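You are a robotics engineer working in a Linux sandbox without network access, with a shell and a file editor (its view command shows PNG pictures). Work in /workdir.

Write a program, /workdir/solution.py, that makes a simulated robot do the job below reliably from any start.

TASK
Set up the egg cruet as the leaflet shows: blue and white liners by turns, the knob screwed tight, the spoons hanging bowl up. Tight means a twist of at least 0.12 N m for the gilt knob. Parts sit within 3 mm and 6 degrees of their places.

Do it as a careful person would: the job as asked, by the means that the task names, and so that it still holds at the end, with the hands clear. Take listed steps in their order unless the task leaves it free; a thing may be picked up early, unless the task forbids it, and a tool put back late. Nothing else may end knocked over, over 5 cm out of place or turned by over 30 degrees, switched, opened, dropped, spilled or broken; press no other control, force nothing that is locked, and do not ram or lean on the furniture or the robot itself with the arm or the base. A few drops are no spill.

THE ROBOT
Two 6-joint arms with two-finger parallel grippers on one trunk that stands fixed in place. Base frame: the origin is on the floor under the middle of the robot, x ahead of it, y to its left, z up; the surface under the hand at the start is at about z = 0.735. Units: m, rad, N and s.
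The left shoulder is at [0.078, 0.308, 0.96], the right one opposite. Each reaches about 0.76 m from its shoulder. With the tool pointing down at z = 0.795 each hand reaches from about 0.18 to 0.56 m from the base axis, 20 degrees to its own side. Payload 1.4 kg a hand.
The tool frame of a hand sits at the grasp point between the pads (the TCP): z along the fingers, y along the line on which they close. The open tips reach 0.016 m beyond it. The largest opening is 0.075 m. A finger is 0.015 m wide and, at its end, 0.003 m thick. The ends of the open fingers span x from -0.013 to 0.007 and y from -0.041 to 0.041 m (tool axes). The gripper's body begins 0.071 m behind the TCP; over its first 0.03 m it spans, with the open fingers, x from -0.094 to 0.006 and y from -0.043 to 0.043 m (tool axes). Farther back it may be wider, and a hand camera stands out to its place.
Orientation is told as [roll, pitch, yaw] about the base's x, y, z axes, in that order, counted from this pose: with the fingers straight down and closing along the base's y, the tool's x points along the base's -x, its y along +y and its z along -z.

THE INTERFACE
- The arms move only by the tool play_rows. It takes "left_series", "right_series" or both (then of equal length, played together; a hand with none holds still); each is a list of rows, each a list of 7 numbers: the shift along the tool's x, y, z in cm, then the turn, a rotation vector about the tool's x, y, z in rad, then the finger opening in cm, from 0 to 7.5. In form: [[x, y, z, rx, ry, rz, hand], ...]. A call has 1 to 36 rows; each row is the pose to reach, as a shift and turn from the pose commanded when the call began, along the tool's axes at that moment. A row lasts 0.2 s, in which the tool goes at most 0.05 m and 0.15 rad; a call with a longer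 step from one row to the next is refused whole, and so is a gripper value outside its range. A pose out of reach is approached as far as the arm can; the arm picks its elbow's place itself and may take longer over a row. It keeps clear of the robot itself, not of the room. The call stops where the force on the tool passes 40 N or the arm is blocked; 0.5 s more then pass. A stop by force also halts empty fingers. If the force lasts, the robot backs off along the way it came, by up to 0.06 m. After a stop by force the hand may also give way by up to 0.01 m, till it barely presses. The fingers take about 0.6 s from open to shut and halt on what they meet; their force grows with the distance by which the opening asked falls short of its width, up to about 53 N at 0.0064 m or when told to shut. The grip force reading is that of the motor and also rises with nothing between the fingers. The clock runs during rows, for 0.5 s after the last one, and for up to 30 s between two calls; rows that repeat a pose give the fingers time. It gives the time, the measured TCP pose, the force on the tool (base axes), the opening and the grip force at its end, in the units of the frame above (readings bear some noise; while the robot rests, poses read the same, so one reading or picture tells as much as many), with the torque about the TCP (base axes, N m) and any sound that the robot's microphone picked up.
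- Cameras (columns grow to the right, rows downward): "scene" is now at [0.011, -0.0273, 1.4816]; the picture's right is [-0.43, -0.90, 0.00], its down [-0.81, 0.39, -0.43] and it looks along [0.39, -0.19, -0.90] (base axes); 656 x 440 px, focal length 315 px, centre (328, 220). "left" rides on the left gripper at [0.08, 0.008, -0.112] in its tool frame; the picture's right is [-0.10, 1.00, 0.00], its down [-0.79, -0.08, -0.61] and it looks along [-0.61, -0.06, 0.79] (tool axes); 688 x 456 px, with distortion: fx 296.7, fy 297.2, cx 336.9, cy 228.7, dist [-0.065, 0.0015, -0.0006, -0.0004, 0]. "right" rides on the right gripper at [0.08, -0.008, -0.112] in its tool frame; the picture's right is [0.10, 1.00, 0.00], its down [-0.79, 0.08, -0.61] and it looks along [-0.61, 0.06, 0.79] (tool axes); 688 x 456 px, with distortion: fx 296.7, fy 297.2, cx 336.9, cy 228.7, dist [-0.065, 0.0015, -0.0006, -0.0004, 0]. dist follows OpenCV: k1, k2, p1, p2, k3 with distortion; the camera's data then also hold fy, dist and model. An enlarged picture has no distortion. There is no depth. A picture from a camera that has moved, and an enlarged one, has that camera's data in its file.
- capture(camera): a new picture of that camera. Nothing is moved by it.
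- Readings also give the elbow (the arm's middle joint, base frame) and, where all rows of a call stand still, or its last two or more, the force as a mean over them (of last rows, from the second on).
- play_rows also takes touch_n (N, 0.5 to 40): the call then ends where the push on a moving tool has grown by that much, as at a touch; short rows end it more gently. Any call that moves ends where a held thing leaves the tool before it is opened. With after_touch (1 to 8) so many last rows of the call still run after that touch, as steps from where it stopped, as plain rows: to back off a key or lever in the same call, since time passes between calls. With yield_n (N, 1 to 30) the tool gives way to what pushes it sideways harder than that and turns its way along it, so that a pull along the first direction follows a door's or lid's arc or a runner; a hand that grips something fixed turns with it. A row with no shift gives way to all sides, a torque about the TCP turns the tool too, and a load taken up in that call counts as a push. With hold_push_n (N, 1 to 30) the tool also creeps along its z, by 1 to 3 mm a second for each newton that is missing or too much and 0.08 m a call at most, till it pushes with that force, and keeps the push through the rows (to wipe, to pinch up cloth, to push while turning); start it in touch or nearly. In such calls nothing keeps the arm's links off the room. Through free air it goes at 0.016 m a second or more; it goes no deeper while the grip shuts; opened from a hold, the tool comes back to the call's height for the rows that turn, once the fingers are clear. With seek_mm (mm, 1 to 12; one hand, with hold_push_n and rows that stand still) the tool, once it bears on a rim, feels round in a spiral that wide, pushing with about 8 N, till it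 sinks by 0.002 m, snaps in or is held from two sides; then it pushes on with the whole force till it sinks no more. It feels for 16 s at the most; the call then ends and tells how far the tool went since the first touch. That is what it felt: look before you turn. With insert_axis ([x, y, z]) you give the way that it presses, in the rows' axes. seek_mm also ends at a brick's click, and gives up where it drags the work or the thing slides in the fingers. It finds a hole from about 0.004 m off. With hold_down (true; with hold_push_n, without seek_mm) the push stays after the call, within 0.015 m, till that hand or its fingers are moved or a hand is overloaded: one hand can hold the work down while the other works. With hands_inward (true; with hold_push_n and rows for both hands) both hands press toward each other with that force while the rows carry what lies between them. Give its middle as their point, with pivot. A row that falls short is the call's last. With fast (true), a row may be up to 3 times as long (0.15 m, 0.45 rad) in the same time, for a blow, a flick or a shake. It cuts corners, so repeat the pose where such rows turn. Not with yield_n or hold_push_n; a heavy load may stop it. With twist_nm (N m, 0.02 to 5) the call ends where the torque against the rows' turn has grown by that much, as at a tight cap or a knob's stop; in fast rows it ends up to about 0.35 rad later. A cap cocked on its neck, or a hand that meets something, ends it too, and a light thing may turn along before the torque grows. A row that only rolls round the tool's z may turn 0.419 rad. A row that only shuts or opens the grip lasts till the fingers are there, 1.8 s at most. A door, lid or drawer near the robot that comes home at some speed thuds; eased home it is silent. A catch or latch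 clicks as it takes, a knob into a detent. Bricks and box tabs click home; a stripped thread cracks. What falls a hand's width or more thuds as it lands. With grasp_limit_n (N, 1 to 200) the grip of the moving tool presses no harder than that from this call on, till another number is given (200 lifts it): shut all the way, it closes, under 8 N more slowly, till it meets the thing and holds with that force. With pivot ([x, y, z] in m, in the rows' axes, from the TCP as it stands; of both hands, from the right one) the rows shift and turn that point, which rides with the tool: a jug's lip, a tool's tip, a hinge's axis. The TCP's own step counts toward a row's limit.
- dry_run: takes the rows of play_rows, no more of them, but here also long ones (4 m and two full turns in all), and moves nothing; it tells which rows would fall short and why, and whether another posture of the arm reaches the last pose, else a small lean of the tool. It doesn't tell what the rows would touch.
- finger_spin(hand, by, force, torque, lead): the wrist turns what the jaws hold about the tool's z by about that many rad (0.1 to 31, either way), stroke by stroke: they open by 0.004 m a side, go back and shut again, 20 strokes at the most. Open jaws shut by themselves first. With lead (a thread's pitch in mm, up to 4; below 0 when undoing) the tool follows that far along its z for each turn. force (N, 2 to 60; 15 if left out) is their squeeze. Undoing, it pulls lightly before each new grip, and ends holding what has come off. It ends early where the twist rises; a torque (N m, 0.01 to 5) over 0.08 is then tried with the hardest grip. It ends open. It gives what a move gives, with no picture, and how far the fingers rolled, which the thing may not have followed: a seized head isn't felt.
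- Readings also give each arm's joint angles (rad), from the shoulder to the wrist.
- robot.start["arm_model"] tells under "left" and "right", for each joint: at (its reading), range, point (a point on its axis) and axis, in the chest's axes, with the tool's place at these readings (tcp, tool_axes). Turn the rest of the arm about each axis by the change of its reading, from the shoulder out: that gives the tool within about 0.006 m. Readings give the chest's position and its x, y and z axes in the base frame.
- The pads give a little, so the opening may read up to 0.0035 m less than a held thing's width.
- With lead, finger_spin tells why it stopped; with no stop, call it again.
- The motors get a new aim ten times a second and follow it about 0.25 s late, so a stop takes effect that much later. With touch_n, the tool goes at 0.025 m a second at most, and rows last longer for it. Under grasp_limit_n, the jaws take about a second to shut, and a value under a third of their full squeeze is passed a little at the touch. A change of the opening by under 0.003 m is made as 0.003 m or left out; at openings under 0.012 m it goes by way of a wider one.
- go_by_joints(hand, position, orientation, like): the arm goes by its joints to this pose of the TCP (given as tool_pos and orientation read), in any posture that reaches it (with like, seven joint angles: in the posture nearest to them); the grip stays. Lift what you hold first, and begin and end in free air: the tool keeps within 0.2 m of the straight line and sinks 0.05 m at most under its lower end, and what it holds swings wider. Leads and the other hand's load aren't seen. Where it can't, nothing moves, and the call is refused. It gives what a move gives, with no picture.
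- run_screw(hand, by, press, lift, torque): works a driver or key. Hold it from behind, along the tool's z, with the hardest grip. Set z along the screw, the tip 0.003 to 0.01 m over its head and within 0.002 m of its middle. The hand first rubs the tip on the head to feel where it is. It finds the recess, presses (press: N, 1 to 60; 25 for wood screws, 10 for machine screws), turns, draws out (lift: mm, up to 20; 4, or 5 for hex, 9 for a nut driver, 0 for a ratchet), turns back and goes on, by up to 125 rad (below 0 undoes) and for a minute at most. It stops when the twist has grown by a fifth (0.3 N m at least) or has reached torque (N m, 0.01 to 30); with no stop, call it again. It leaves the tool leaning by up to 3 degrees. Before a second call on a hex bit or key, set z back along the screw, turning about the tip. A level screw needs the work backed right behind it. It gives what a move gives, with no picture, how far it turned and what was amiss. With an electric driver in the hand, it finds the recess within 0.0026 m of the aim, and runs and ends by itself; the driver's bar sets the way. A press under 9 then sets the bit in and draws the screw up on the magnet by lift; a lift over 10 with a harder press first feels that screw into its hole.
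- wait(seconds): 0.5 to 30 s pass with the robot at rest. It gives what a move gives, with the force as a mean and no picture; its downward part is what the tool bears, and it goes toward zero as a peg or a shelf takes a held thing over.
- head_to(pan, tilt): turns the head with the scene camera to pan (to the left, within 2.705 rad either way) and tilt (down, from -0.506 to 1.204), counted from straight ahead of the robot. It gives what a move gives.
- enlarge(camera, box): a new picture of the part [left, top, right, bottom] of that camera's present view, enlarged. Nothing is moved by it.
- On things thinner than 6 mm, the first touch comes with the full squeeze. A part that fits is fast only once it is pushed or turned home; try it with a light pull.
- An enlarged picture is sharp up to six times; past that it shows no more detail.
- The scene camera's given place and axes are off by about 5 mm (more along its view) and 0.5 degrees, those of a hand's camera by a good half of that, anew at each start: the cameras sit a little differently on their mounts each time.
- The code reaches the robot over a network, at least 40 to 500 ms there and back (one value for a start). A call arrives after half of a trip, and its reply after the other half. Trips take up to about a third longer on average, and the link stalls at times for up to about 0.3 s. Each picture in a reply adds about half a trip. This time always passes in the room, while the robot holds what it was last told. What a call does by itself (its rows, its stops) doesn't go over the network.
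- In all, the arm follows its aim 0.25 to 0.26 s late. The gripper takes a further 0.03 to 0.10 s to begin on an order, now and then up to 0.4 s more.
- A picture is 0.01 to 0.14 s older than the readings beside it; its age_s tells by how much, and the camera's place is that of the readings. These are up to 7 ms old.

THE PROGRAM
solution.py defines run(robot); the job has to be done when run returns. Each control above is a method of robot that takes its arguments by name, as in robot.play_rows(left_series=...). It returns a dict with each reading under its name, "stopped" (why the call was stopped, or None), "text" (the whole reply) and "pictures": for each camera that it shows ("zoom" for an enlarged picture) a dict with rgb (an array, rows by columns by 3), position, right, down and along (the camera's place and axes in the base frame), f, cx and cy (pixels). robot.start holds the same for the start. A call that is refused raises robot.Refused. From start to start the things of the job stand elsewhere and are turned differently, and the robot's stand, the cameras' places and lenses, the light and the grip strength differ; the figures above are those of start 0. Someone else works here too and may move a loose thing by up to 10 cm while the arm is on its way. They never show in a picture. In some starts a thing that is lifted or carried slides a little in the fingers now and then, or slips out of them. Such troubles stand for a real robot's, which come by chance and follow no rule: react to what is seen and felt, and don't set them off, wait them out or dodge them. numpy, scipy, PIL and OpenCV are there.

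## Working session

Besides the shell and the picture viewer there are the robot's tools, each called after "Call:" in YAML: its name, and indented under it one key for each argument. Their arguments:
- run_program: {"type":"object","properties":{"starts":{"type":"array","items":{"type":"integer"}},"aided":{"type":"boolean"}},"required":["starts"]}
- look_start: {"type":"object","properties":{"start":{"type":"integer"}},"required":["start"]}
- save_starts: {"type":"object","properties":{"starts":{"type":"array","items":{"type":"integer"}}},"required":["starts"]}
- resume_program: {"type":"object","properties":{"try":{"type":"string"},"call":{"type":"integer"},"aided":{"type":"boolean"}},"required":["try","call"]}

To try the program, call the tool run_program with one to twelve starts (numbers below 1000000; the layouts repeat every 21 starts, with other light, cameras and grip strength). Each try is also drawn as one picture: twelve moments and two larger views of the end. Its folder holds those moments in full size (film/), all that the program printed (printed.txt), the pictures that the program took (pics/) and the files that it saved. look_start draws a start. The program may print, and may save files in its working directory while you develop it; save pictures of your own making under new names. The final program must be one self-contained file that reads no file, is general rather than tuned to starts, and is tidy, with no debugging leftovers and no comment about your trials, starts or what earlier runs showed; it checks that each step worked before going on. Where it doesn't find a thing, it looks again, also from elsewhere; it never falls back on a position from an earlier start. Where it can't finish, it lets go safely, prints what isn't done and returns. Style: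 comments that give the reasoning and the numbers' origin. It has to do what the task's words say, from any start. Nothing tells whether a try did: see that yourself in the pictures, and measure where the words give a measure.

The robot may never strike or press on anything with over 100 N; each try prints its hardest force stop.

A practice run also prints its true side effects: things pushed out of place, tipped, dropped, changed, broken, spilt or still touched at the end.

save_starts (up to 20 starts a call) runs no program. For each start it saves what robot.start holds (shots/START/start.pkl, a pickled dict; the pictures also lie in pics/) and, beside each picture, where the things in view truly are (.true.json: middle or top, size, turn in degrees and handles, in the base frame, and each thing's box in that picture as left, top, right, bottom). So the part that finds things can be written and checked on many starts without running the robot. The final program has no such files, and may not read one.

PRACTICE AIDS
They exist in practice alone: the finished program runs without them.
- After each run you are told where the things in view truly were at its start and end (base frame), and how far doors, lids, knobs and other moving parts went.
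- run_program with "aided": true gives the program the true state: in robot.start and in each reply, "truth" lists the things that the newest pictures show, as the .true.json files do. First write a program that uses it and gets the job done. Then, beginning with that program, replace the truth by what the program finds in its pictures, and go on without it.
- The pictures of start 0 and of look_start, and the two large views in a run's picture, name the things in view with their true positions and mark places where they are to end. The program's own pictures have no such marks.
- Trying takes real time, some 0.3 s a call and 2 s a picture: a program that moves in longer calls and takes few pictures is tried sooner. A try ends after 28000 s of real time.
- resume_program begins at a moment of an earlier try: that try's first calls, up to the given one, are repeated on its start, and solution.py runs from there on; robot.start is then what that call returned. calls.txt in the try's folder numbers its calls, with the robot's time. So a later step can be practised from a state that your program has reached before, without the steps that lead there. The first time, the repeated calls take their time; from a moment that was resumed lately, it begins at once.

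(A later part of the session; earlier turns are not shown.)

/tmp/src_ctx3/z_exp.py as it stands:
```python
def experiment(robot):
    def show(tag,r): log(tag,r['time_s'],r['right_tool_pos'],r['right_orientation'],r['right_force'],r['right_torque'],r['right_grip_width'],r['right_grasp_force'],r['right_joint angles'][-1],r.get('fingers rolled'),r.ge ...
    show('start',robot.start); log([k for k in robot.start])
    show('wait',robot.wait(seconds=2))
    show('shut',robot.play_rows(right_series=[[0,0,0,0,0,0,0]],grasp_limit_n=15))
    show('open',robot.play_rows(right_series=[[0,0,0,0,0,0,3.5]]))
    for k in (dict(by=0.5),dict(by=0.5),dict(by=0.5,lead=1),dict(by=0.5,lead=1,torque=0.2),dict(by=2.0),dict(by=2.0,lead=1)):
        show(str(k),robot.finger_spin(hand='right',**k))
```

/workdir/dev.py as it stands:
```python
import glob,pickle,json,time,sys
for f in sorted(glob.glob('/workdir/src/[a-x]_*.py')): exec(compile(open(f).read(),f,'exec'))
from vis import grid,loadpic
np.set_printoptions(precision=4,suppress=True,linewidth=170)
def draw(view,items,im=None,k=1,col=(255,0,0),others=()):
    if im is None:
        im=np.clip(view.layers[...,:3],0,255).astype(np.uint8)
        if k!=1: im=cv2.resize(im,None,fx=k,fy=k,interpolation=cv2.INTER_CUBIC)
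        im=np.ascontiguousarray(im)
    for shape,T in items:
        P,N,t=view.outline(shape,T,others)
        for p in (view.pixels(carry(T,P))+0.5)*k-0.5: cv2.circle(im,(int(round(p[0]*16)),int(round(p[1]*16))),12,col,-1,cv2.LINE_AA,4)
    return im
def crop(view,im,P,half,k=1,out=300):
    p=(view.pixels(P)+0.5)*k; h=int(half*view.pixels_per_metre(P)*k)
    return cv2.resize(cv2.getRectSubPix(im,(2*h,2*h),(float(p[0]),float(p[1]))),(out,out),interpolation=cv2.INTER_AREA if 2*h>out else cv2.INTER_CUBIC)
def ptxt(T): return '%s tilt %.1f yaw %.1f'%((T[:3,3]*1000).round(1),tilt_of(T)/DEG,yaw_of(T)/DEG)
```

```bash
cd /workdir && sed -n 1,420p src/g_job.py
```

```text
# ---------------------------------------------------------------- the job

def parking_pose(arm):
    """Beside its own shoulder, where the arm hides nothing of the table from the head."""
    return pose([0.12, 0.53 * arm.way, 0.97], leaning(1.3 * arm.way, 0.1))


class Job:
    PATIENCE = 8  # troubles in a row after which the job is given up

    def __init__(self, robot):
        self.robot, self.scene = robot, Scene(robot)
        self.arms = [Arm(robot, side) for side in ("left", "right")]
        self.planner = Planner(self.scene, self.arms)
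        self.troubles, self.tight = 0, False

    # ------------------------------------------------------------ seeing from the hand
    # The hand's place is sure to a few mm only. So each picture is also searched for the stand or the
    # rack. That gives `drift`, which takes poses from the scene to where this hand sees them.

    def hiding(self, arm, drift, *without):
        return arm.solids + [(solid, drift @ T) for solid, T in solids(self.scene.things, *without)]

    def sight_host(self, arm, view, host, window, others=()):
        """The drift of the stand or the rack, with all that is on it."""
        shape, rest = self.scene.whole(host)
        tilt = min(0.07, 4 * window)
        guesses = host.pose @ spun(np.arange(-int(tilt / 0.03), int(tilt / 0.03) + 1) * 0.03)
        match = locate(view, shape, guesses, (window, window, 0.6 * window), doubt(window / 2, tilt),
                       rest + arm.solids + list(others))
        if match.score < LIKELY:
            raise Trouble(f"the {arm.side} hand can't make out the {host.shape.name}")
        return match.pose @ inv(host.pose)

    def sight_loose(self, arm, thing):
        """Where a part seems to be from the hand that hovers over it. The head has placed it to a
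        cm. A spoon is too thin to tell its distance, so its tip is placed by the rack."""
        shape = thing.shape
        view = arm.look(carry(thing.pose, shape.cloud[::20]), 0.05 if thing.host else 0.025)
        drift, window, spread = np.eye(4), (0.018, 0.018, 0.012), doubt(0.008, 0.04)
        if thing.host:
            drift = self.sight_host(arm, view, thing.host, 0.015)
            window, spread = [3 * MM] * 3, doubt(1 * MM, [0.03, 0.03, 0.15])
        others = self.hiding(arm, drift, thing)
        match = locate_part(view, shape, [drift @ thing.pose], window, spread, others)
        if shape is KNOB:  # the head may have mistaken how it rests
            other = locate_resting(view, shape, False, np.r_[thing.middle[:2], self.scene.middle[2]],
                                   others, window)
            if other.score > max(match.score + 0.08, LIKELY) and tilt_of(inv(other.pose) @ match.pose) > 0.4:
                thing.pose, thing.score = other.pose, 0.0
                raise Trouble("the knob does not lie as it seemed to")
        if match.score < LIKELY:
            self.scene.things.remove(thing)
            raise Trouble(f"the {shape.name} is not where it was")
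        return match.pose

    def sight_load(self, arm, own, side=None):
        """How the part sits in the fingers, by the hand's own sight and perhaps one from the side. The
        pads keep it centred, but it may slide along them or swing about their middle; a wide search
        has to match clearly better to be believed."""
        shape, T = arm.load.shape, arm.tool @ arm.load.pose
        axes, pad = arm.tool[:3, :3], carry(arm.tool, PAD)
        tight = doubt([1.5 * MM, 0.7 * MM, 1.5 * MM], [0.02, 0.05, 0.03], axes, T[:3, 3] - pad)
        loose = doubt([4 * MM, 1 * MM, 4 * MM], [0.03, 0.1, 0.05], axes, T[:3, 3] - pad)
        firm = fit([own], shape, T, 2 * MM, T, tight)
        swings = [swung(T, pad, a * DEG * axes[:, 1]) for a in range(-24, 25, 2 if shape is SPOON else 4)]
        slid = locate_part(own[0], shape, swings, [8 * MM] * 3, loose, own[1])
        match = slid if slid.score > firm.score + 0.08 else firm
        if side:
            match = fit_across(own, side, shape, match.pose, loose)
        if match.score < 0.25:
            raise Trouble(f"the {shape.name} can't be made out in the fingers")
        arm.load.pose = inv(arm.tool) @ match.pose

    def look_at_stand(self, arm, shape, T, others=()):
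        """A picture of a part at T and of the stand round about it, and the stand's drift."""
        marks = carry(self.scene.stand.pose, polar(0.09, np.arange(12) * 30 * DEG))
        view = arm.look(np.vstack([marks[flat(marks - T[:3, 3]) < 0.11], carry(T, shape.cloud[::20])]), 0.015)
        return view, self.sight_host(arm, view, self.scene.stand, 0.008, shape.at(T) + list(others))

    def sight_ring(self, arm, drift, others):
        """The seated ring has a mm or so and some degrees of play. Gives its pose as the hand sees it."""
        ring = self.scene.seated(RING)[0]
        seen = drift @ ring.pose
        match = locate_part(arm.look(carry(seen, RING.cloud[::20]), 0.005), RING, [seen], [2 * MM] * 3,
                            doubt(1 * MM, [0.01, 0.01, 0.1]), self.hiding(arm, drift, ring) + others)
        if match.score < LIKELY:
            raise Trouble(f"the {arm.side} hand can't make out the ring")
        return match.pose

    def sight_seat(self, arm, helper, goal):
        """Looks at the held part and its seat together, and gives `goal` as this hand sees it. The
        helper's picture is tied to this hand's by the ring, or else by the stand."""
        shape, T, side = arm.load.shape, arm.tool @ arm.load.pose, None
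        view, drift = self.look_at_stand(arm, shape, T)
        by_ring = shape in (KNOB, SPOON)
        mark = self.sight_ring(arm, drift, shape.at(T)) if by_ring else drift
        if helper:
            seen = self.look_at_stand(helper, shape, T, arm.solids)[1]
            if by_ring:
                seen = self.sight_ring(helper, seen, shape.at(T) + arm.solids)
            closer = helper.look(carry(seen @ inv(mark) @ T, shape.cloud[::20]), 0.01)
            closer.camera = mark @ inv(seen) @ closer.camera
            side = closer, self.hiding(arm, drift) + helper.solids
        self.sight_load(arm, (view, self.hiding(arm, drift)), side)
        goal = drift @ goal
        if shape is SPOON:
            self.scene.turn_ring(inv(drift) @ mark)
            holes = carry(mark, [place[:3, 3] + 5 * MM * UP for place in HOLE_PLACES])
            return shifted(goal, min(holes - carry(goal, mouth(shape)), key=flat))
        return goal

    # ------------------------------------------------------------ finding the hand by the stand

    def viewpoints(self, arm, middle, slants, distances):
        """Tool poses, clear of all things, from which the camera sees `middle` at these slants from
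        the upright, between or beyond the fingertips."""
        poses = []
        for heading, pitch, slant, far in product(np.arange(24) * 15 * DEG, range(0, 51, 10), slants, distances):
            if 8 < slant - pitch < 38:
                R = leaning(heading, pitch * DEG)
                eye = middle + far * polar(-np.sin(slant * DEG), heading, np.cos(slant * DEG))
                poses.append(pose(eye - R @ arm.mount[:3, 3], R))
        poses = np.array(poses)
        q, reserve = arm.chain.inverse(poses)
        poses = poses[(reserve > 0.01) & (np.abs(q[:, 5]) < 2) & (poses[:, 2, 3] > self.scene.middle[2] + 0.09)]
        return poses[self.planner.terrain_for(arm).room(poses, hand_cloud(75)) > 0.027]

    def varied_viewpoints(self, arm, middle, count):
        """Postures as unlike as may be, and the highest first: the hand's place may still be unsure."""
        poses = self.viewpoints(arm, middle, (35, 45, 55), (0.27, 0.31, 0.35))
        q = arm.chain.inverse(poses)[0] * [1, 1, 1, 1, 1, 0.4]
        chosen = list(np.argsort(poses[:, 2, 3])[-1:])
        while len(chosen) < min(count, len(poses)):
            chosen.append(np.argmax(np.linalg.norm(q[:, None] - q[chosen], axis=2).min(1)))
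        return poses[chosen]

    def call_helper(self, arm):
        """Brings the other hand, on its own side of this one, to where its camera sees the held part
        across this hand's line of sight. Gives that arm, or None if there is no such place."""
        helper, T = self.arms[arm is self.arms[0]], arm.tool @ arm.load.pose
        middle = carry(T, 0.5 * arm.load.shape.middle)
        poses = self.viewpoints(helper, middle, (50, 60, 70), (0.28, 0.33, 0.39, 0.46))
        wrists = (poses @ pose(WRIST))[:, :3, 3] - carry(arm.tool, WRIST)
        sights = (poses @ helper.mount)[:, :3, 3] - middle
        across = np.abs(unit(sights) @ arm.tool[:3, 1])
        merit = across / np.linalg.norm(sights, axis=1) ** 0.5
        merit *= (across > 0.35) & (wrists[:, 1] * helper.way > 0.15)
        if not merit.any():
            return None
        helper.opening = 0.075
        helper.travel(poses[np.argmax(merit)], self.planner.terrain_for(helper))
        return helper

    def calibrate(self, arm):
        """Looks at the stand from several sides. The same pictures show the fingertips, which tell
        where the camera sits on the hand."""
        stand, views = self.scene.stand, []
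        marks = carry(stand.pose, polar(0.078, np.arange(3) * 120 * DEG, 0.02))
        for goal in self.varied_viewpoints(arm, stand.pose[:3, 3] + 0.02 * UP, 4):
            arm.travel(goal, self.planner.terrain())
            tips = carry(arm.tool, box((-0.02, 0.01), (-0.045, 0.045), (0.016,)))
            window = 0.02 if views else 0.04
            views.append(arm.look(np.vstack([around(stand.pose, 0.105), tips]), window))
            arm.calibrate(carry(self.sight_host(arm, views[-1], stand, window), marks), marks)
        if not views:
            raise Trouble(f"the {arm.side} hand can't get a view of the stand")
        for view in views:
            view.camera = arm.mount
        lines, shifts = finger_lines(arm.width), lattice(1.5 * MM, 9 * MM, 9 * MM, 10 * MM)
        scores = sum(view.scan(lines, np.eye(4), shifts, 1.5 * MM) for view in views)
        fingers = fit([(view, []) for view in views], lines, pose(shifts[np.argmax(scores)]),
                      2 * MM, np.eye(4), doubt(4 * MM, 0.002))
        arm.seen_tcp = carry(inv(arm.mount), fingers.pose[:3, 3])
        arm.calibrate()

    def look_round(self):
        """Searches with the hands' cameras, from several sides, for what the head does not find."""
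        missing = self.scene.missing()
        for arm in self.arms:
            arm.opening = 0.075
            for middle in self.scene.middle + [[0.08, 0.27 * arm.way, 0], [0.05, 0, 0]]:
                for goal in self.varied_viewpoints(arm, middle, 3):
                    arm.travel(goal, self.planner.terrain())
                    view = arm.look(around(pose(middle), 0.2))
                    self.scene.search(view, arm.look, middle, (0.2, 0.2), arm.solids)
                    self.scene.search(view, arm.look, self.scene.stand.pose[:3, 3], (0.1, 0.1), arm.solids)
                    if self.scene.missing() != missing:
                        return
            self.park(arm)

    # ------------------------------------------------------------ taking and setting down

    def take(self, plan):
        """Hovers, looks, comes down, grips and lifts the part clear."""
        arm, thing, shape, handling = plan.arm, plan.thing, plan.thing.shape, HANDLING[plan.thing.shape]
        depth = self.planner.place_of(thing).entry
        arm.opening = max(handling.widths) + JAW_PLAY
        arm.travel(shifted(thing.pose @ plan.grip, HOVER * UP), self.planner.terrain())
        seen = self.sight_loose(arm, thing)
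        grasp = aligned(seen, thing.pose) @ plan.grip
        arm.sink(shifted(grasp, 0.5 * HOVER * UP))
        if arm.lower(grasp) > 6 * MM:
            raise Trouble(f"the fingers met something on their way down to the {shape.name}")
        arm.jaws(0, grasp_limit_n=handling.squeeze)
        self.scene.things.remove(thing)
        if not any(0.5 * width < arm.width < width + 4 * MM for width in handling.widths):
            raise Trouble(f"the {shape.name} is not between the fingers")
        held = inv(arm.tool) @ seen
        if shape is SPOON and arm.width < 7 * MM:  # the bowl has turned into line with the pads
            held = held @ spun(wrap(np.arctan2(held[1, 1], held[1, 0]), np.pi))[0]
        held[1, 3] -= carry(held @ plan.grip, PAD)[1]  # the jaws have centred it
        arm.load, arm.load_width = Thing(shape, held), arm.width
        arm.rise(depth + 0.02, 0.005)

    def best_goal(self, arm, places):
        """The place and the part's pose there that suit the hand best as it now holds the part."""
        options = []
        for place in places:
            goals = place.pose @ TURNS
            costs = HANDLING[arm.load.shape].setting[0] + pose_costs(
                arm, arm.width, goals @ inv(arm.load.pose), place.entry, self.planner.terrain_at(place.pose), 0)
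            options += [(cost, place, goal) for cost, goal in zip(costs, goals) if np.isfinite(cost)]
        return min(options, key=lambda option: option[0])[1:] if options else (None, None)

    def line_up(self, arm, helper, place, goal, aside):
        """Brings the part to 4 mm over the seat's mouth, by two looks at both of them; `aside` shifts
        it along the line of sight. Gives the tool's pose with the part seated."""
        for gap in (10 * MM, 6 * MM):
            target = self.sight_seat(arm, helper, goal)
            target = shifted(target, aside * unit((target - arm.tool @ arm.mount)[:3, 3] * [1, 1, 0]))
            tool = target @ inv(arm.load.pose)
            if np.linalg.norm(difference(tool, arm.tool)[3:]) > 12 * DEG:
                raise Trouble(f"the {arm.load.shape.name} has turned in the fingers")
            arm.sink(shifted(tool, (place.entry + gap) * UP), 0.003)
        for gap in (5 * MM, 4 * MM):  # the joints' friction leaves a miss that they can read
            if flat((arm.tool @ arm.load.pose - target)[:3, 3]) > 0.8 * MM:
                arm.sink(shifted(tool, (place.entry + gap) * UP), 0.003)
        return tool

    def insert(self, arm, helper, place, goal, aside):
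        """One try to bring the part home, and 1.5 mm beyond so that it bears. A spoon first goes in by
        10 mm only, and the cameras make sure that its stem is in the hole. At the end it is led to
        where the hole belongs, which draws the ring back if that has turned."""
        tool, depth = self.line_up(arm, helper, place, goal, aside), min(place.entry, 20 * MM)
        if arm.load.shape is SPOON:
            if arm.lower(shifted(tool, (place.entry - 10 * MM) * UP)) > 6 * MM:
                return False
            target = self.sight_seat(arm, helper, goal)
            if flat(carry(inv(arm.tool @ arm.load.pose) @ target, mouth(SPOON))) > 4 * MM:
                return False
            tool = target @ inv(arm.load.pose)
        home = arm.lower(shifted(tool, -1.5 * MM * UP)) - 1.5 * MM < max(0.5 * depth, 4 * MM)
        if home and arm.load.shape is SPOON and abs(self.scene.play) > 2 * DEG:
            back = self.scene.stand.pose @ place.seat.place - self.scene.pose_on(place.seat)
            arm.sink(shifted(tool, 1.3 * back[:3, 3]), 0.002)
        return home

    def seat(self, arm, places):
        """Sets the held part on one of the seats and sees that it sits. The knob and the spoons fit too
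        closely for one camera, and any part that has missed its seat gets the second one too."""
        shape, (place, goal) = arm.load.shape, self.best_goal(arm, places)
        if place is None:
            raise Trouble(f"the {shape.name} is held so that it can't be brought to its place")
        above, self.scene.last_seat = shifted(goal, (place.entry + 0.018) * UP), place.seat
        arm.travel(above @ inv(arm.load.pose), self.planner.terrain())
        helper = None
        for k, aside in enumerate(np.array([0, 0, 2.5, -2.5]) * MM):  # pictures tell distance worst
            if not helper and (k or shape in (KNOB, SPOON)):
                helper = self.call_helper(arm)
            if self.insert(arm, helper, place, goal, aside):
                break
            arm.rise((above - arm.tool @ arm.load.pose)[2, 3])
        else:
            raise Trouble(f"the {shape.name} does not go onto its seat")
        self.let_go(arm)
        view, drift = self.look_at_stand(arm, shape, goal)
        if shape is SPOON:
            self.scene.turn_ring(inv(drift) @ self.sight_ring(arm, drift, shape.at(drift @ goal)))
        match = locate_seated(view, shape, drift @ aligned(self.scene.pose_on(place.seat), goal),
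                              self.hiding(arm, drift))
        if match.score < 0.3 or not self.scene.enter(place.seat, inv(drift) @ match.pose):
            raise Trouble(f"the {shape.name} does not sit as it should")

    def put_down(self, arm, places=()):
        """Sets the held part on the mat, where the next survey finds it. If it can't be laid flat, it
        is set down as slanted as the hand allows."""
        place, goal = self.best_goal(arm, places)
        for tilt in np.array([90, 70, 50, 30]) * DEG:
            if place is None:
                place, goal = self.best_goal(arm, self.planner.spare_places(arm.load.shape, tilt))
        if place is None:
            raise Trouble(f"the {arm.load.shape.name} can't be put down anywhere")
        arm.travel(shifted(goal @ inv(arm.load.pose), 0.025 * UP), self.planner.terrain())
        with suppress(Trouble):  # if it can't be made out, the mat is still felt
            view = arm.look(carry(arm.tool @ arm.load.pose, arm.load.shape.cloud[::20]), 0.015)
            self.sight_load(arm, (view, arm.solids))
        arm.lower(shifted(goal @ inv(arm.load.pose), -3 * MM * UP))
        self.let_go(arm)

    def let_go(self, arm):
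        arm.load = None
        arm.jaws(max(arm.width + JAW_PLAY, arm.opening))
        arm.rise(HOVER)

    def move_a_part(self, seats):
        """A part that a trouble has left in a hand gets one more try, and is then taken anew."""
        for arm in self.arms:
            if arm.load:
                seats = [seat for seat in seats if seat.shape is arm.load.shape]
                return self.seat(arm, self.planner.places(seats)) if self.troubles < 2 else self.put_down(arm)
        plan = self.planner.next_move(seats, 0.3 * max(self.troubles - 1, 0))
        self.take(plan)
        (self.seat if plan.place.seat else self.put_down)(plan.arm, [plan.place])

    # ------------------------------------------------------------ screwing

    def grip_knob(self, arm, grip):
        """Looks where the knob is now and takes hold of it, so lightly that the pads slip at about
        0.1 N m. Gives its pose as the hand sees it, and how far it has sunk on its thread."""
        knob = self.scene.seated(KNOB)[0]
        view, drift = self.look_at_stand(arm, KNOB, knob.pose)
        match = locate_seated(view, KNOB, drift @ knob.pose, self.hiding(arm, drift, knob))
        self.scene.things.remove(knob)
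        if match.score < 0.3 or not self.scene.enter(knob.seat, aligned(inv(drift) @ match.pose, knob.pose)):
            raise Trouble("the knob is not on its thread")
        T = self.scene.seated(KNOB)[0].pose
        if arm.lower(drift @ T @ grip) > 6 * MM:
            raise Trouble("the fingers met something on their way down to the knob")
        arm.jaws(0, grasp_limit_n=12)
        return drift @ T, (self.scene.pose_on(knob.seat) - T)[2, 3]

    def draw_tight(self, arm, axis, grip):
        """Turns on by a few degrees in ever firmer grips, which limit the twist by slipping. 0.12 N m
        are asked for, and the wrist's friction may add 0.07 to the reading."""
        for k, squeeze in enumerate((22, 26, 30, 34)):
            arm.jaws(0, grasp_limit_n=squeeze)
            arm.swing(axis, grip, np.array([-3.5, -7]) * DEG - 7 * k * DEG)
            if self.robot.wait(seconds=1)[arm.side + "_torque"][2] > 0.21:
                return True
        return False

    def tighten(self):
        """Runs the knob down its six turns (6 mm) of thread, stroke by stroke, and draws it tight where
        the twist rises. Higher up such a rise is the wrist's friction or a crossed thread."""
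        arm, grip, sweep = self.planner.stroke(self.scene.seated(KNOB)[0])
        arm.opening = wide = 27 * MM + JAW_PLAY
        arm.travel(shifted(self.scene.seated(KNOB)[0].pose @ grip, HOVER * UP), self.planner.terrain())
        met, turned = False, 0.0
        while turned < 9 * 2 * np.pi and not self.tight:
            axis, sunk = self.grip_knob(arm, grip)
            if sunk < 0.5 * MM and turned > 3.5 * 2 * np.pi:
                self.scene.seated(KNOB)[0].seat = None
                raise Trouble("the knob's thread does not take")
            if sunk > 3.5 * MM and (met or turned > 7 * 2 * np.pi):
                met, self.tight = False, self.draw_tight(arm, axis, grip)
            else:
                met = bool(arm.swing(axis, grip, np.linspace(0, -sweep, 30), twist_nm=0.1))
            angle = wrap(yaw_of(inv(axis) @ arm.tool @ inv(grip)) + np.pi / 2) - np.pi / 2
            turned += max(-angle, 1.0)
            arm.jaws(wide)
            if not self.tight:
                arm.swing(axis, grip, np.linspace(angle, 0, 30))
        arm.rise(HOVER)
        if not self.tight:
            raise Trouble("the knob does not get tight")

    # ------------------------------------------------------------ the whole

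    def park(self, arm):
        """Gets the hand out of the head's sight. After a trouble it first comes straight up and clear."""
        if np.linalg.norm(difference(arm.aimed, parking_pose(arm))) < 0.15:
            return
        if self.troubles and arm.load:
            points = carry(arm.tool @ arm.load.pose, arm.load.shape.cloud)
            arm.rise(self.planner.terrain().depth(points) + 0.02)
        elif self.troubles:
            self.let_go(arm)
        arm.travel(parking_pose(arm), self.planner.terrain_for(arm))

    def persist(self, action, done, limit=30):
        """Repeats the action, each time after a fresh look over the table, until it is done."""
        lost = False
        for _ in range(limit):
            try:
                if lost:
                    lost = False
                    self.look_round()
                for arm in self.arms:
                    self.park(arm)
                if self.scene.rack:
                    self.scene.in_hand = [arm.load.shape for arm in self.arms if arm.load]
                    self.scene.survey()
                if done():
                    return
                action()
                self.troubles = 0
            except (Trouble, self.robot.Refused) as trouble:
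                self.troubles, lost = self.troubles + 1, isinstance(trouble, NotFound)
                if self.troubles >= self.PATIENCE:
                    raise
                print(f"Trying again: {trouble}.")
        raise Trouble("it does not get any further")

    def fill(self, seats):
        self.persist(lambda: self.move_a_part(self.scene.open_seats(seats)),
                     lambda: not self.scene.open_seats(seats))

    def screw_on(self, seats):
        """Should the knob come off its thread, it is set on again."""
        self.persist(lambda: self.move_a_part(seats) if self.scene.open_seats(seats) else self.tighten(),
                     lambda: self.tight)

    def prepare(self):
        self.persist(self.scene.find_fixtures, lambda: self.scene.rack)
        for arm in self.arms:
            self.persist(lambda: self.calibrate(arm), lambda: arm.seen_tcp is not None)
```

```bash
cd /workdir && sed -n 421,900p src/g_job.py; cat src/z_dev.py src/z_exp.py
```

```text
    def give_up(self, reason):
        """Puts down what is held, clears the hands away and tells what is left to do."""
        for arm in self.arms:
            with suppress(Trouble, self.robot.Refused):
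                if arm.load:
                    self.put_down(arm)
            with suppress(Trouble, self.robot.Refused):
                self.park(arm)
        left = Counter(seat.shape.name for seat in self.scene.open_seats(SEATS))
        print(f"Not finished: {reason}.")
        print("Not in place:", ", ".join(f"{count} x {name}" for name, count in left.items()) or "nothing")
        if not self.tight:
            print("The knob is not screwed tight.")

    def run(self):
        cups, liners, ring, knob, spoons = STEPS
        try:
            self.prepare()
            for seats in (cups, liners, ring):
                self.fill(seats)
            self.screw_on(knob)
            self.fill(spoons)
        except (Trouble, self.robot.Refused) as trouble:
            self.give_up(trouble)
        else:
            print("The cruet is set up.")


def run(robot):
    Job(robot).run()


# ================================================================ development only
import pickle, time, traceback
np.set_printoptions(precision=4, suppress=True, linewidth=170)
_LOG = open('log.txt', 'w'); _REC = []; _STATE = dict(depth=0, n=0, t0=time.time(), job=None)
def log(*a): print('[%3d %5.0f]' % (_STATE['n'], time.time() - _STATE['t0']), *a, file=_LOG, flush=True)
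def ptxt(T): return '%s t%.1f y%.0f' % ((T[:3, 3] * 1000).round(1), tilt_of(T) / DEG, yaw_of(T) / DEG)
def dtxt(A, B): d = difference(A, B); return '%s %s' % ((d[:3] * 1000).round(1), (d[3:] / DEG).round(1))
def _registry():
    out = {}
    for name in ('STAND', 'CUP', 'BLUE_LINER', 'RING', 'KNOB', 'SPOON', 'RACK', 'LEAFLET', 'DECK'):
        for i, (s, _) in enumerate(globals()[name].pieces): out.setdefault(id(s), (name, i))
    for i, (s, _) in enumerate(hand_shape(0).pieces): out[id(s)] = ('hand', i)
    return out
_REG = _registry()
_view_init = View.__init__
def _vi(self, picture, camera): _view_init(self, picture, camera); self.picture = picture
View.__init__ = _vi
_locate = locate
def locate(view, shape, guesses, window, spread, others=(), tries=3):
    m = _locate(view, shape, guesses, window, spread, others, tries)
    if view.size[0] < 700 and 'along' in view.picture:
        hand = view.camera[2, 3] < 1.3
        if not hasattr(view, 'jpg'): view.jpg = cv2.imencode('.jpg', view.picture['rgb'], [1, 97, cv2.IMWRITE_JPEG_SAMPLING_FACTOR, cv2.IMWRITE_JPEG_SAMPLING_FACTOR_444])[1]
        _REC.append(dict(n=_STATE['n'], jpg=view.jpg, lens={k: view.picture[k] for k in ('f', 'cx', 'cy')}, camera=view.camera.copy(), name=shape.name, hand=hand,
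                         pieces=[(_REG.get(id(s)), T) for s, T in shape.pieces], guesses=np.array(guesses), window=window, spread=spread, tries=tries,
                         others=[(_REG.get(id(s)), T) for s, T in others], pose=m.pose, score=m.score, tag=_STATE.get('tag')))
        if hand: log('  #%d %s %.2f' % (len(_REC) - 1, shape.name, m.score), dtxt(m.pose, guesses[len(guesses) // 2]))
    return m
def _wrap(cls, name, after=None, before=None):
    f = getattr(cls, name)
    def g(self, *a, **k):
        if before: before(self, *a, **k)
        r = f(self, *a, **k)
        if after: after(self, r, *a, **k)
        return r
    setattr(cls, name, g)
def _moved(tag):
    return lambda s, r, goal, *a, **k: log(' ', tag, s.side[0], 'err', dtxt(s.tool, goal), 'F', s.reply[s.side + '_force'], 'w %.1f' % (s.width * 1000), s.reply['stopped'] or '')
_wrap(Arm, 'sink', _moved('sink')); _wrap(Arm, 'rise', lambda s, r, h, *a: _moved('rise')(s, r, s.aimed)); _wrap(Arm, 'travel', _moved('travel'))
_LAG = []
_wrap(Arm, 'play', lambda s, r, *a, **k: _LAG.append((_STATE['n'], s.side, s.aim, s.lead, s.q, r, s.reply[s.side + '_force'], s.load is not None)))
_wrap(Arm, 'jaws', lambda s, r, *a, **k: log('  jaws', 'w %.1f' % (s.width * 1000), 'f', s.reply[s.side + '_grasp_force'], 'F', s.reply[s.side + '_force']))
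_wrap(Job, 'calibrate', lambda s, r, arm: log('CAL', arm.side, (arm.errors[:6] / DEG).round(1), (arm.errors[6:9] * 1000).round(1), (arm.errors[12:15] * 1000).round(1)))
def _plan(s, p, *a, **k):
    _STATE['tag'] = 'take'
    log('TAKE', p.thing.shape.name, p.arm.side, 'cost %.2f' % p.cost, ptxt(p.thing.pose), 'turn %.0f' % (yaw_of(p.grip @ pose(rotation=FINGERS_DOWN)) / DEG),
        'pitch %.0f' % (np.arccos(-p.grip[2, 2]) / DEG), '->', ptxt(p.place.pose), 'seat' if p.place.seat else 'RELAY')
_wrap(Job, 'take', before=_plan)
_wrap(Job, 'seat', None, lambda s, *a: _STATE.update(tag='seat'))
_wrap(Job, 'put_down', None, lambda s, *a: log('NOTE put down'))
_wrap(Arm, 'lower', lambda s, r, *a, **k: log('LEFT %.1f' % (r * 1000)))
def _load_before(s, arm, *a): _STATE['held'] = arm.tool @ arm.load.pose
_wrap(Job, 'sight_load', lambda s, r, arm, *a: log('  HELD', dtxt(arm.tool @ arm.load.pose, _STATE['held']), 'firm %.2f' % _STATE['firm']), _load_before)
def _lined(s, tool, arm, helper, place, goal, aside): log('  LINED', dtxt(arm.tool @ arm.load.pose, tool @ arm.load.pose), 'target', dtxt(tool @ arm.load.pose, goal))
_wrap(Job, 'line_up', _lined)
_wrap(Job, 'insert', lambda s, r, *a: r or log('NOTE missed'))
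def _entered(s, r, seat, T):
    ref = s.pose_on(seat) @ pose(mouth(seat.shape)); log('ENTER' if _STATE['tag'] != 'screw' else '  knob', seat.shape.name, 'ok' if r else 'OFF', dtxt(inv(ref) @ T @ pose(mouth(seat.shape)), np.eye(4)), 'firm %.2f' % _STATE['firm'], 'play %.1f' % (s.play / DEG))
_wrap(Scene, 'enter', _entered)
_wrap(Scene, 'turn_ring', lambda s, r, T: log('  play %.1f' % (s.play / DEG)))
_wrap(Arm, 'swing', lambda s, r, axis, grip, angles, **k: log('  swing %.0f' % (yaw_of(inv(axis) @ s.tool @ inv(grip)) / DEG), 'F', s.reply[s.side + '_force'], 'T', s.reply[s.side + '_torque'], (r or '')[:18]))
_wrap(Planner, 'stroke', lambda s, r, *a: (_STATE.update(tag='screw'), log('STROKE', r[0].side, 'pitch %.0f sweep %.0f' % (np.arccos(-r[1][2, 2]) / DEG, r[2] / DEG))))
_wrap(Job, 'tighten', lambda s, r: log('NOTE tight z %.1f' % (1000 * (s.scene.seated(KNOB)[0].pose[2, 3] - s.scene.stand.pose[2, 3]))))
_across = fit_across
def fit_across(first, second, shape, T, spread):
    m = _across(first, second, shape, T, spread); v = second[0]
    _REC.append(dict(n=_STATE['n'], jpg=cv2.imencode('.jpg', v.picture['rgb'], [1, 97, cv2.IMWRITE_JPEG_SAMPLING_FACTOR, cv2.IMWRITE_JPEG_SAMPLING_FACTOR_444])[1], lens={k: v.picture[k] for k in ('f', 'cx', 'cy')}, camera=v.camera.copy(), name=shape.name, hand=True,
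                     pieces=[(_REG.get(id(s)), P) for s, P in shape.pieces], guesses=np.array([T]), others=[(_REG.get(id(s)), P) for s, P in second[1]], pose=m.pose, score=m.score, tag='across', spread=spread))
    log('  #%d ACROSS %.2f' % (len(_REC) - 1, m.score), dtxt(m.pose, T)); return m
_wrap(Job, 'call_helper', lambda s, r, arm: log('  HELPER', r and 'across %.2f far %.2f' % (abs(unit((r.tool @ r.mount - arm.tool @ arm.load.pose)[:3, 3]) @ arm.tool[:3, 1]), np.linalg.norm((r.tool @ r.mount - arm.tool @ arm.load.pose)[:3, 3]))) or r or log('NOTE no helper'))
_fit = fit
def fit(sights, shape, T, reach, expected, spread):
    m = _fit(sights, shape, T, reach, expected, spread)
    if reach == 2 * MM: _STATE['firm'] = m.score
    return m
_print = print
def print(*a, **k):
    _print(*a, **k)
    if 'file' not in k: log('NOTE', *a)
def _surveyed(s, r):
    log('  stand', ptxt(s.stand.pose)); old = _STATE.get('known', []); _STATE['known'] = list(s.things)
    log('SURVEY missing', {k.name: v for k, v in s.missing().items()}, 'new', '; '.join(t.shape.name + ptxt(t.pose) for t in s.loose(*KIT) if t not in old and (old or t.shape is KNOB or tilt_of(t.pose) > 0.1)))
_wrap(Scene, 'survey', _surveyed)
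class _Robot:
    def __init__(s, r): s.r = r; s.start = r.start; s.Refused = r.Refused
    def __getattr__(s, name):
        def f(**k):
            r = getattr(s.r, name)(**k); _STATE['n'] += name != 'dry_run'; _STATE['reply'] = r
            if name == 'wait': log('NOTE wait', r['left_torque'][2], r['right_torque'][2])
            if r.get('truth'): _STATE['truth'] = r['truth']
            extra = [l for l in r['text'].split('\n') if any(w in l.lower() for w in ('sound', 'heard', 'short', 'slip', 'left the', 'touch', 'stop', 'sank', 'felt'))]
            if extra: log('   TEXT', name, extra)
            return r
        return f
_run = run
def run(robot):
    try: (globals().get('experiment') or _run)(_Robot(robot))
    except Exception: log(traceback.format_exc()); print(traceback.format_exc()[-300:])
    finally: log('END'); pickle.dump(_REC, open('rec.pkl', 'wb')); pickle.dump(_LAG, open('lag.pkl', 'wb'))
def experiment(robot):
    job = Job(robot)
    job.prepare(); job.fill(STEPS[2]); job.screw_on(STEPS[3]); job.fill(STEPS[4])
```

```bash
cd /workdir && ls runs | tail -20; cat rec.py; cat brief.py; cat seg.sh; cat ids.py; cat ed.py
```

```text
016_start3
016_start4
017_start4
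018_start4
019_start12
019_start14
019_start3
019_start4
020_start3
020_start4
021_start3
021_start4
022_start12
022_start14
022_start3
022_start4
023_start12
023_start14
023_start3
023_start4
import sys
from dev import *
def piece(key):
    if key is None: return None
    name,i=key
    return (hand_shape(0) if name=='hand' else globals()[name]).pieces[i][0]
def load(run): return pickle.load(open(glob.glob('/workdir/runs/%s*/rec.pkl'%run)[0],'rb'))
def unpack(r):
    pic=dict(r['lens'],rgb=cv2.imdecode(r['jpg'],1))
    view=View(pic,r['camera']); view.picture=pic
    shape=Shape(r['name'],[(piece(k),T) for k,T in r['pieces'] if k is not None])
    others=[(piece(k),T) for k,T in r['others'] if k is not None]
    return view,shape,others
def show(r,guess=True,im=None,raw=False):
    view,shape,others=unpack(r)
    if im is None: im=view.picture['rgb'].copy()
    if raw: return im
    if guess: im=draw(view,[(shape,r['guesses'][len(r['guesses'])//2])],im,col=(0,160,255),others=others)
    return draw(view,[(shape,r['pose'])],im,others=others)
if __name__=='__main__':
    R=load(sys.argv[1]); ims=[]
    guess='-g' in sys.argv
    ids=[a for a in sys.argv[2:] if a[0]!='-']
    for k in ids:
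        im=None
        for j in k.rstrip('r').split('+'): r=R[int(j)]; im=show(r,guess,im,k.endswith('r'))
        cv2.putText(im,'#%s %s %.2f'%(k,r['name'],r['score']),(5,22),0,0.7,(255,255,0),2)
        ims.append(cv2.resize(im,(688,456)))
    n=1 if len(ims)==1 else 2 if len(ims)<=4 else 3
    while len(ims)%n: ims.append(np.zeros_like(ims[0]))
    im=np.vstack([np.hstack(ims[i:i+n]) for i in range(0,len(ims),n)])
    if n==3: im=cv2.resize(im,None,fx=0.75,fy=0.75,interpolation=cv2.INTER_AREA)
    cv2.imwrite('pics/r.png',im[...,::-1])
import sys,glob,re
# one line per part from the run logs
for d in sorted(glob.glob('/workdir/runs/%s*'%sys.argv[1])):
    print('==',d.split('/')[-1]); cur=''
    for l in open(d+'/log.txt'):
        m=re.match(r'\[ *(\d+) +(\d+)\] +(.*)',l)
        if not m:
            if 'Error' in l or 'Trouble:' in l: print(cur); cur=''; print('  ',l.strip()[:200])
            continue
        n,t,x=m.groups()
        if x.startswith('TAKE'):
            if cur: print(cur)
            w=re.match(r'TAKE (.*) (left|right) cost (\S+) .* turn (\S+) pitch (\S+)',x); cur='%s %s %s c%s p%s%s%s'%(n,w[1],w[2][0],w[3],w[5],' t'+w[4] if w[1]=='spoon' else '',' RELAY' if 'RELAY' in x else '')
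        elif x.startswith('#') and cur and '-s' in sys.argv: cur+=' '+re.match(r'#\d+ \D*(\S+)',x)[1][1:]
        elif x.startswith('LEFT'): cur+=' L'+x.split()[1]
        elif x.startswith('ENTER'): cur+=' '+re.sub(' +',' ',re.search('(ok|OFF).*',x)[0])
        elif x.startswith('TEXT'): cur+=' !'+('t' if 'as much as was asked' in x and 'ound' not in x else x[5:150])
        elif x.startswith('SURVEY') and not re.match(r'SURVEY missing \{\} new *$',x): print(cur); cur=''; print('  ',n,x[:200])
        elif x.startswith('NOTE'): cur+=' |'+x[5:160]
        elif x.startswith('END'): print(cur); print('  END',n,'calls',t,'s')
#!/bin/bash
# seg.sh RUN from to : the log between two call numbers
awk -v a=$2 -v b=$3 '{n=substr($0,2,3)+0} n>=a && n<=b' runs/$1*/log.txt | grep -v "TEXT play_rows .\"stopped in row . (.* hand): the force on the tool changed" | sed -E 's/stopped in row ([0-9]+) .*: the force on the tool changed.*/TOUCH row \1/; s/^\[ *([0-9]+) +[0-9]+\] +/\1 /; s/ +/ /g' | cut -c1-170
import sys
from rec import *
R=load(sys.argv[1]); nm=sys.argv[2] if len(sys.argv)>2 else None
lo,hi=(int(sys.argv[3]),int(sys.argv[4])) if len(sys.argv)>4 else (0,9999)
for i,r in enumerate(R):
    if (not nm or nm=='-' or r['name']==nm) and lo<=r['n']<=hi: print(i,'n',r['n'],r['name'],'hand' if r['hand'] else 'head','%.2f'%r['score'],(r['pose'][:3,3]*1000).round(1),'t%.0f'%(tilt_of(r['pose'])/DEG))
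def edit(p,*pairs):
    p='/workdir/'+p; s=open(p).read()
    for a,b in pairs:
        assert s.count(a)==1,(p,a,s.count(a))
        s=s.replace(a,b)
    open(p,'w').write(s)
def between(p,a,b,new):
    p='/workdir/'+p; s=open(p).read(); i=s.index(a); j=s.index(b,i); open(p,'w').write(s[:i]+new+s[j:])
```

```bash
cd /workdir && python brief.py 023 | cut -c1-220 | head -150
```

```text
== 023_start12

   30 SURVEY missing {} new ring[ 538.7 -187.9  745.4] t6.3 y39; knob[ 515.4 -449.4  760.1] t90.1 y46
68 ring r c0.13 p15 L1.2 L1.7 ok [ 0. -0.1 0.2] [-0.1 -0.3 60. ] firm 0.77 play 0.1
95 knob r c3.08 p90 RELAY |Trying again: the knob does not lie as it seemed to.
104 knob r c3.16 p85 RELAY L-0.2 |put down L6.1
   122 SURVEY missing {} new knob[ 423.3 -380.2  761. ] t89.0 y-91
122 knob r c0.93 p55 L-1.1 !play_rows ['stopped in row 4 (right hand): the held thing left the tool; the commanded pose is now the measured one'] |Trying again: the knob has slipped out of the fingers.
   137 SURVEY missing {} new knob[ 422.5 -370.4  761. ] t86.4 y-82
137 knob r c0.74 p50 L-0.1 L1.5 ok [-0.1 0.3 -0.8] [-0.6 0.1 60.2] firm 0.39 play 0.1 |Trying again: the knob is not on its thread.
   176 SURVEY missing {} new knob[ 321.1 -140.1  857.2] t3.2 y61
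176 knob r c0.03 p0 L0.1 L1.9 ok [ 0.1 -0. -1.4] [ 0.3 0.1 75. ] firm 0.44 play 0.1 L0.5 L-0.9 L-1.5 !play_rows ['stopped in row 8 (right hand): the torque grew by the amount asked; the commanded pose is now the measured
   246 SURVEY missing {} new knob[ 322.1 -140.4  854.4] t1.4 y75
246 knob r c0.03 p0 |Trying again: the knob is not where it was. ok [ 0.1 0.1 -1.3] [-0.3 0.1 -0.1] firm 0.54 play 0.1 L-0.0 |Trying again: the knob is not on its thread.
   270 SURVEY missing {} new knob[ 321.9 -139.2  854.7] t2.3 y0
270 knob r c1.01 p5 L0.3 |Trying again: the right hand can't make out the stand. |put down !play_rows ['stops so far: 1, the hardest at 44 N', 'stopped in row 18 (right hand): the force on the tool passed its limit at 44
   306 SURVEY missing {} new white liner[ 352.6 -472.3  745.2] t0.2 y-0
 |put down !play_rows ['stops so far: 1, the hardest at 44 N', 'stopped in row 16 (right hand): the held thing left the tool; the commanded pose is now the m |Trying again: the knob has slipped out of the fingers. !play_
   320 SURVEY missing {'knob': 1} new cup[535.3 -73.2 767.7] t93.1 y-90
 |Trying again: no knob is to be seen. !play_rows ['stops so far: 1, the hardest at 44 N'] !play_rows ['stops so far: 1, the hardest at 44 N'] !play_rows ['stops so far: 1, the hardest at 44 N'] !play_rows ['stops so far
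   357 SURVEY missing {'knob': 1} new 
 |   ~~~~~~~~~~~~~~~~^^^^^^^
  END 357 calls 615 s
== 023_start14

   31 SURVEY missing {} new knob[ 607.4 -407.2  750.3] t93.7 y138
69 ring r c0.20 p25 L-0.2 L2.1 ok [ 0.3 -0.2 0.1] [ 0.4 -0.3 60. ] firm 0.67 play -0.2
96 knob r c3.95 p120 RELAY L0.2 |put down L5.5
   114 SURVEY missing {} new knob[ 446.3 -411.   747.8] t91.4 y89
114 knob r c1.13 p60 L0.4 L1.2 ok [ 0.1 0.1 -0.7] [ 0.3 0.4 30. ] firm 0.60 play -0.2 |Trying again: the knob is not on its thread.
   153 SURVEY missing {} new knob[ 469.4 -100.5  849. ] t9.1 y30
153 knob r c0.08 p15 L-0.4 |Trying again: the knob can't be made out in the fingers. |put down L3.4
   188 SURVEY missing {} new knob[ 438.5 -417.1  746.8] t88.4 y-83
188 knob r c1.02 p55 L1.3 L6.3 |missed L1.3 OFF [-3.2 -3.9 -0.2] [-7.6 15.3 30.1] firm 0.44 play -0.2 |Trying again: the knob does not sit as it should.
   237 SURVEY missing {} new knob[ 470.2 -109.7  852.3] t16.9 y30
237 knob r c0.12 p25 |Trying again: the knob is not where it was. OFF [ 8.6 -2. -9.7] [-0.1 -1.6 0. ] firm 0.37 play -0.2
   246 SURVEY missing {} new knob[ 482.  -107.8  842.8] t1.6 y-0
246 knob r c0.37 p10 L-2.9 L7.5 |missed L6.2 |missed |Trying again: the knob can't be made out in the fingers. |put down L4.9
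   311 SURVEY missing {} new knob[ 436.9 -411.4  751.7] t85.4 y-92
311 knob r c0.68 p50 L1.8 L2.1 ok [ 0. -0.1 -0.8] [ 0.1 0. 30.1] firm 0.43 play -0.2 |Trying again: the knob is not on its thread.
   350 SURVEY missing {} new knob[471.  -98.4 850. ] t12.2 y29
350 knob r c0.09 p10 L-0.4 L7.7 |missed |Trying again: the knob can't be made out in the fingers. |put down L8.6
   404 SURVEY missing {} new knob[413.3 221.4 751. ] t89.9 y-123
404 knob l c4.42 p80 RELAY |Trying again: the knob is not where it was.
   415 SURVEY missing {} new knob[413.4 221.4 750.9] t89.9 y-128
415 knob l c4.42 p80 RELAY L1.2 |put down L2.2
   432 SURVEY missing {} new knob[490.2 184.7 758. ] t87.0 y81
432 knob l c0.97 p45 L-0.5 L6.7 |missed L7.5 |missed L7.7 |missed L1.1 OFF [-3.6 1.5 -0.7] [ 2.4 12.8 -44.9] firm 0.38 play -0.2 |Trying again: the knob does not sit as it should.
   512 SURVEY missing {} new knob[ 469.9 -104.3  851.8] t12.7 y-46
512 knob r c0.09 p15 L0.2 |Trying again: the knob can't be made out in the fingers. |put down L4.3
   552 SURVEY missing {} new knob[ 436.3 -415.8  758.3] t87.5 y-104
552 knob r c0.67 p50 L-0.5 L2.0 ok [ 0.1 0.1 -1. ] [-0.2 0.3 30.1] firm 0.41 play -0.2 |Trying again: the knob is not on its thread.
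   593 SURVEY missing {} new knob[ 468.7 -100.6  848.9] t8.9 y30
593 knob r c0.07 p15 |Trying again: the knob is not where it was.
   602 SURVEY missing {'knob': 1} new 
 |Trying again: no knob is to be seen. OFF [ 7.8 -3. -2.1] [ -5.3 -11.5 0.1] firm 0.39 play -0.2
   645 SURVEY missing {} new knob[ 481.2 -108.8  850.4] t12.6 y0
645 knob r c1.26 p5 L-1.2 |Trying again: the knob has turned in the fingers. |put down L4.0
   679 SURVEY missing {} new knob[ 443.1 -411.2  751.7] t87.3 y-86
679 knob r c0.95 p50 L-0.2 L1.9 ok [ 0.1 0.2 -1. ] [-0.3 0.5 30. ] firm 0.44 play -0.2 L0.1 L-0.3 L-0.4 L0.3 !play_rows ['stopped in row 4 (right hand): the torque grew by the amount asked; the commanded pose is now the 
   768 SURVEY missing {} new knob[ 476.4 -106.8  845.5] t12.2 y31
768 knob r c0.10 p10 |Trying again: the knob is not where it was.
   777 SURVEY missing {'knob': 1} new 
 |Trying again: no knob is to be seen.
   796 SURVEY missing {} new knob[ 629.4 -260.5  756.8] t89.8 y47
796 knob r c5.25 p105 RELAY |Trying again: the knob is not where it was.
   805 SURVEY missing {'knob': 1} new 
 |Trying again: no knob is to be seen.
   <run_path>.Trouble: it does not get any further
 |^^^^^^^^^^^^^^^^^^^^^^^^^^^^^^^^^^^^^^^^^^^^^^^^^^^^^^^^^^^^^^^^^^^^^^^^^^^^^^^^^^^^
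   <run_path>.Trouble: it does not get any further

  END 805 calls 1267 s
== 023_start3

   30 SURVEY missing {} new cup[572.9 299.6 742.4] t15.9 y-0; knob[ 524.8 -346.9  759.1] t92.5 y155
68 ring r c0.09 p10 L0.8 L2.6 ok [ 0.3 -0.6 0. ] [-0.1 -0.4 60. ] firm 0.75 play 0.0
93 knob r c3.04 p90 RELAY |Trying again: the knob is not where it was.
   105 SURVEY missing {} new knob[ 518.6 -403.7  753.4] t92.5 y161
105 knob r c3.20 p90 RELAY L0.6 |put down L4.1
   122 SURVEY missing {} new knob[ 474.7 -314.8  760.4] t91.1 y90
122 knob r c0.84 p55 L-0.5 L2.1 ok [-0.2 0.3 -0.6] [-0.5 -0.1 45.1] firm 0.75 play 0.0 |Trying again: the knob is not on its thread.
   162 SURVEY missing {} new knob[368.3 -51.6 854.5] t6.7 y45
162 knob r c0.05 p5 L1.9 |Trying again: the knob can't be made out in the fingers. |put down L5.0
   203 SURVEY missing {} new knob[386.8 200.4 758. ] t90.5 y51
203 knob r c3.27 p65 RELAY |Trying again: the knob is not where it was.
   215 SURVEY missing {} new knob[389.4 199.3 755.9] t90.0 y50
215 knob r c3.34 p65 RELAY |Trying again: the knob is not where it was.
   227 SURVEY missing {} new knob[386.7 200.4 758. ] t90.7 y51
227 knob r c4.12 p65 RELAY |Trying again: the knob is not where it was.
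   239 SURVEY missing {} new knob[389.4 199.3 755.9] t90.3 y46
239 knob r c5.04 p65 RELAY |Trying again: the knob is not where it was.
   251 SURVEY missing {} new knob[389.4 199.5 755.5] t89.9 y-134
251 knob r c5.25 p65 RELAY |Trying again: the knob is not where it was.
   263 SURVEY missing {} new knob[389.3 199.3 756. ] t90.3 y46
263 knob r c4.84 p55 RELAY L1.1 |put down L-0.5
   282 SURVEY missing {} new knob[ 473.  -219.5  763.5] t87.9 y-96
282 knob r c1.14 p55 L0.3 L2.1 ok [-0.1 0.1 -0.8] [-0.1 0.1 60. ] firm 0.48 play 0.0 L0.4 L0.2 L-1.1 L-0.6 |Trying again: the knob is not on its thread.
   346 SURVEY missing {} new knob[370.8 -52.9 853.7] t2.0 y60
346 knob r c0.03 p5 L0.2 |Trying again: the knob can't be made out in the fingers.
   371 SURVEY missing {} new white liner[ 349.  -282.9  744.4] t0.3 y-0
 |put down !play_rows ['stops so far: 1, the hardest at 40 N', 'stopped in row 18 (right hand): the force on the tool passed its limit at 40 N (the readings  |Trying again: the right hand was stopped on its way (stopped 
   392 SURVEY missing {} new white liner[292.3 240.8 744.1] t0.1 y-0; blue liner[336.2 121.8 742.1] t0.2 y0; white liner[ 364.9 -267.4  744.2] t0.2 y-0; blue liner[435.6 280.3 740.8] t0.2 y0; cup[455.1 116.8
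 |put down !play_rows ['stops so far: 1, the hardest at 40 N'] !play_rows ['stops so far: 2, the hardest at 41 N', 'stopped in row 3 (right hand): the force on the tool passed its limit at 41 N (the readings a !t L111.5 
   407 SURVEY missing {} new cup[ 309.3 -286.1  745.8] t0.3 y-0; knob[ 364.3 -472.2  757.2] t89.4 y-36
407 knob r c1.34 p65 !play_rows ['stops so far: 2, the hardest at 41 N'] |Trying again: the knob is not where it was. !play_rows ['stops so far: 2, the hardest at 41 N'] !play_rows ['stops so far: 2, the hardest at 41 N'
   420 SURVEY missing {} new knob[ 365.1 -473.2  755.6] t89.4 y-34
420 knob r c1.38 p65 !play_rows ['stops so far: 2, the hardest at 41 N'] |Trying again: the knob is not where it was. !play_rows ['stops so far: 2, the hardest at 41 N'] !play_rows ['stops so far: 2, the hardest at 41 N'
   433 SURVEY missing {} new knob[ 364.2 -471.9  757.7] t90.5 y141
433 knob r c2.32 p65 !play_rows ['stops so far: 2, the hardest at 41 N'] |Trying again: the knob is not where it was. !play_rows ['stops so far: 2, the hardest at 41 N'] !play_rows ['stops so far: 2, the hardest at 41 N'
   446 SURVEY missing {} new knob[ 365.5 -473.7  754.9] t90.7 y141
446 knob r c2.92 p65 !play_rows ['stops so far: 2, the hardest at 41 N'] |Trying again: the knob is not where it was. !play_rows ['stops so far: 2, the hardest at 41 N'] !play_rows ['stops so far: 2, the hardest at 41 N'
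   458 SURVEY missing {'knob': 1} new 
 |Trying again: no knob is to be seen. !play_rows ['stops so far: 2, the hardest at 41 N'] !play_rows ['stops so far: 2, the hardest at 41 N'] !play_rows ['stops so far: 2, the hardest at 41 N'] !play_rows ['stops so far
   500 SURVEY missing {} new knob[ 364.7 -473.1  756. ] t89.4 y-32
500 knob r c3.96 p65 !play_rows ['stops so far: 2, the hardest at 41 N'] |Trying again: the knob is not where it was. !play_rows ['stops so far: 2, the hardest at 41 N'] !play_rows ['stops so far: 2, the hardest at 41 N'
   512 SURVEY missing {} new knob[ 366.3 -475.3  752.6] t89.1 y-34
512 knob r c5.45 p65 !play_rows ['stops so far: 2, the hardest at 41 N'] |Trying again: the knob is not where it was. !play_rows ['stops so far: 2, the hardest at 41 N'] !play_rows ['stops so far: 2, the hardest at 41 N'
   524 SURVEY missing {} new knob[ 363.3 -471.3  758.9] t89.2 y-34
524 knob r c3.17 p65 !play_rows ['stops so far: 2, the hardest at 41 N']
   <run_path>.Trouble: the knob is not where it was
 |  File "solution.py", line 1907, in g
   <run_path>.Trouble: the knob is not where it was

  END 526 calls 902 s
== 023_start4

   30 SURVEY missing {} new ring[ 628.9 -475.5  746.5] t6.6 y51; knob[ 537.3 -534.3  746.2] t2.3 y0
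68 ring r c0.45 p35 L-2.2 L0.8 ok [-1.1 -0.1 -0.1] [-0.2 -0.7 60. ] firm 0.71 play 4.7
94 knob r c0.12 p20 L-1.4 L1.9 ok [-0. -0.2 1.3] [ 0. -0.2 45. ] firm 0.50 play 4.7 |Trying again: the knob is not on its thread.
   135 SURVEY missing {} new knob[ 422.1 -198.1  862.2] t14.0 y43
135 knob r c0.08 p0 L0.3 |Trying again: the knob can't be made out in the fingers. |put down L6.2
   168 SURVEY missing {} new knob[408.6  17.7 757. ] t90.4 y46
168 knob r c3.36 p70 RELAY |Trying again: the knob is not where it was.
   178 SURVEY missing {} new knob[407.2  17.6 760.1] t90.0 y-130
178 knob r c3.46 p70 RELAY |Trying again: the knob is not where it was.
   188 SURVEY missing {} new knob[408.6  17.6 757. ] t90.0 y-134
188 knob r c4.21 p70 RELAY |Trying again: the knob is not where it was.
   198 SURVEY missing {} new knob[406.   17.7 762.6] t90.4 y46
198 knob r c4.20 p75 RELAY |Trying again: the knob is not where it was.
   208 SURVEY missing {} new knob[408.6  17.5 757.1] t90.0 y53
208 knob r c6.09 p75 RELAY |Trying again: the knob is not where it was.
   218 SURVEY missing {} new knob[408.6  17.7 757.1] t90.3 y46
218 knob r c7.01 p80 RELAY |Trying again: the knob is not where it was.
   228 SURVEY missing {} new knob[408.9  17.7 756.5] t90.5 y47
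228 knob r c6.15 p75 RELAY |Trying again: the knob is not where it was.
   238 SURVEY missing {} new knob[408.2  17.6 757.8] t89.9 y-131
238 knob r c5.98 p75 RELAY
   <run_path>.Trouble: the knob is not where it was
 |  File "solution.py", line 1907, in g
```

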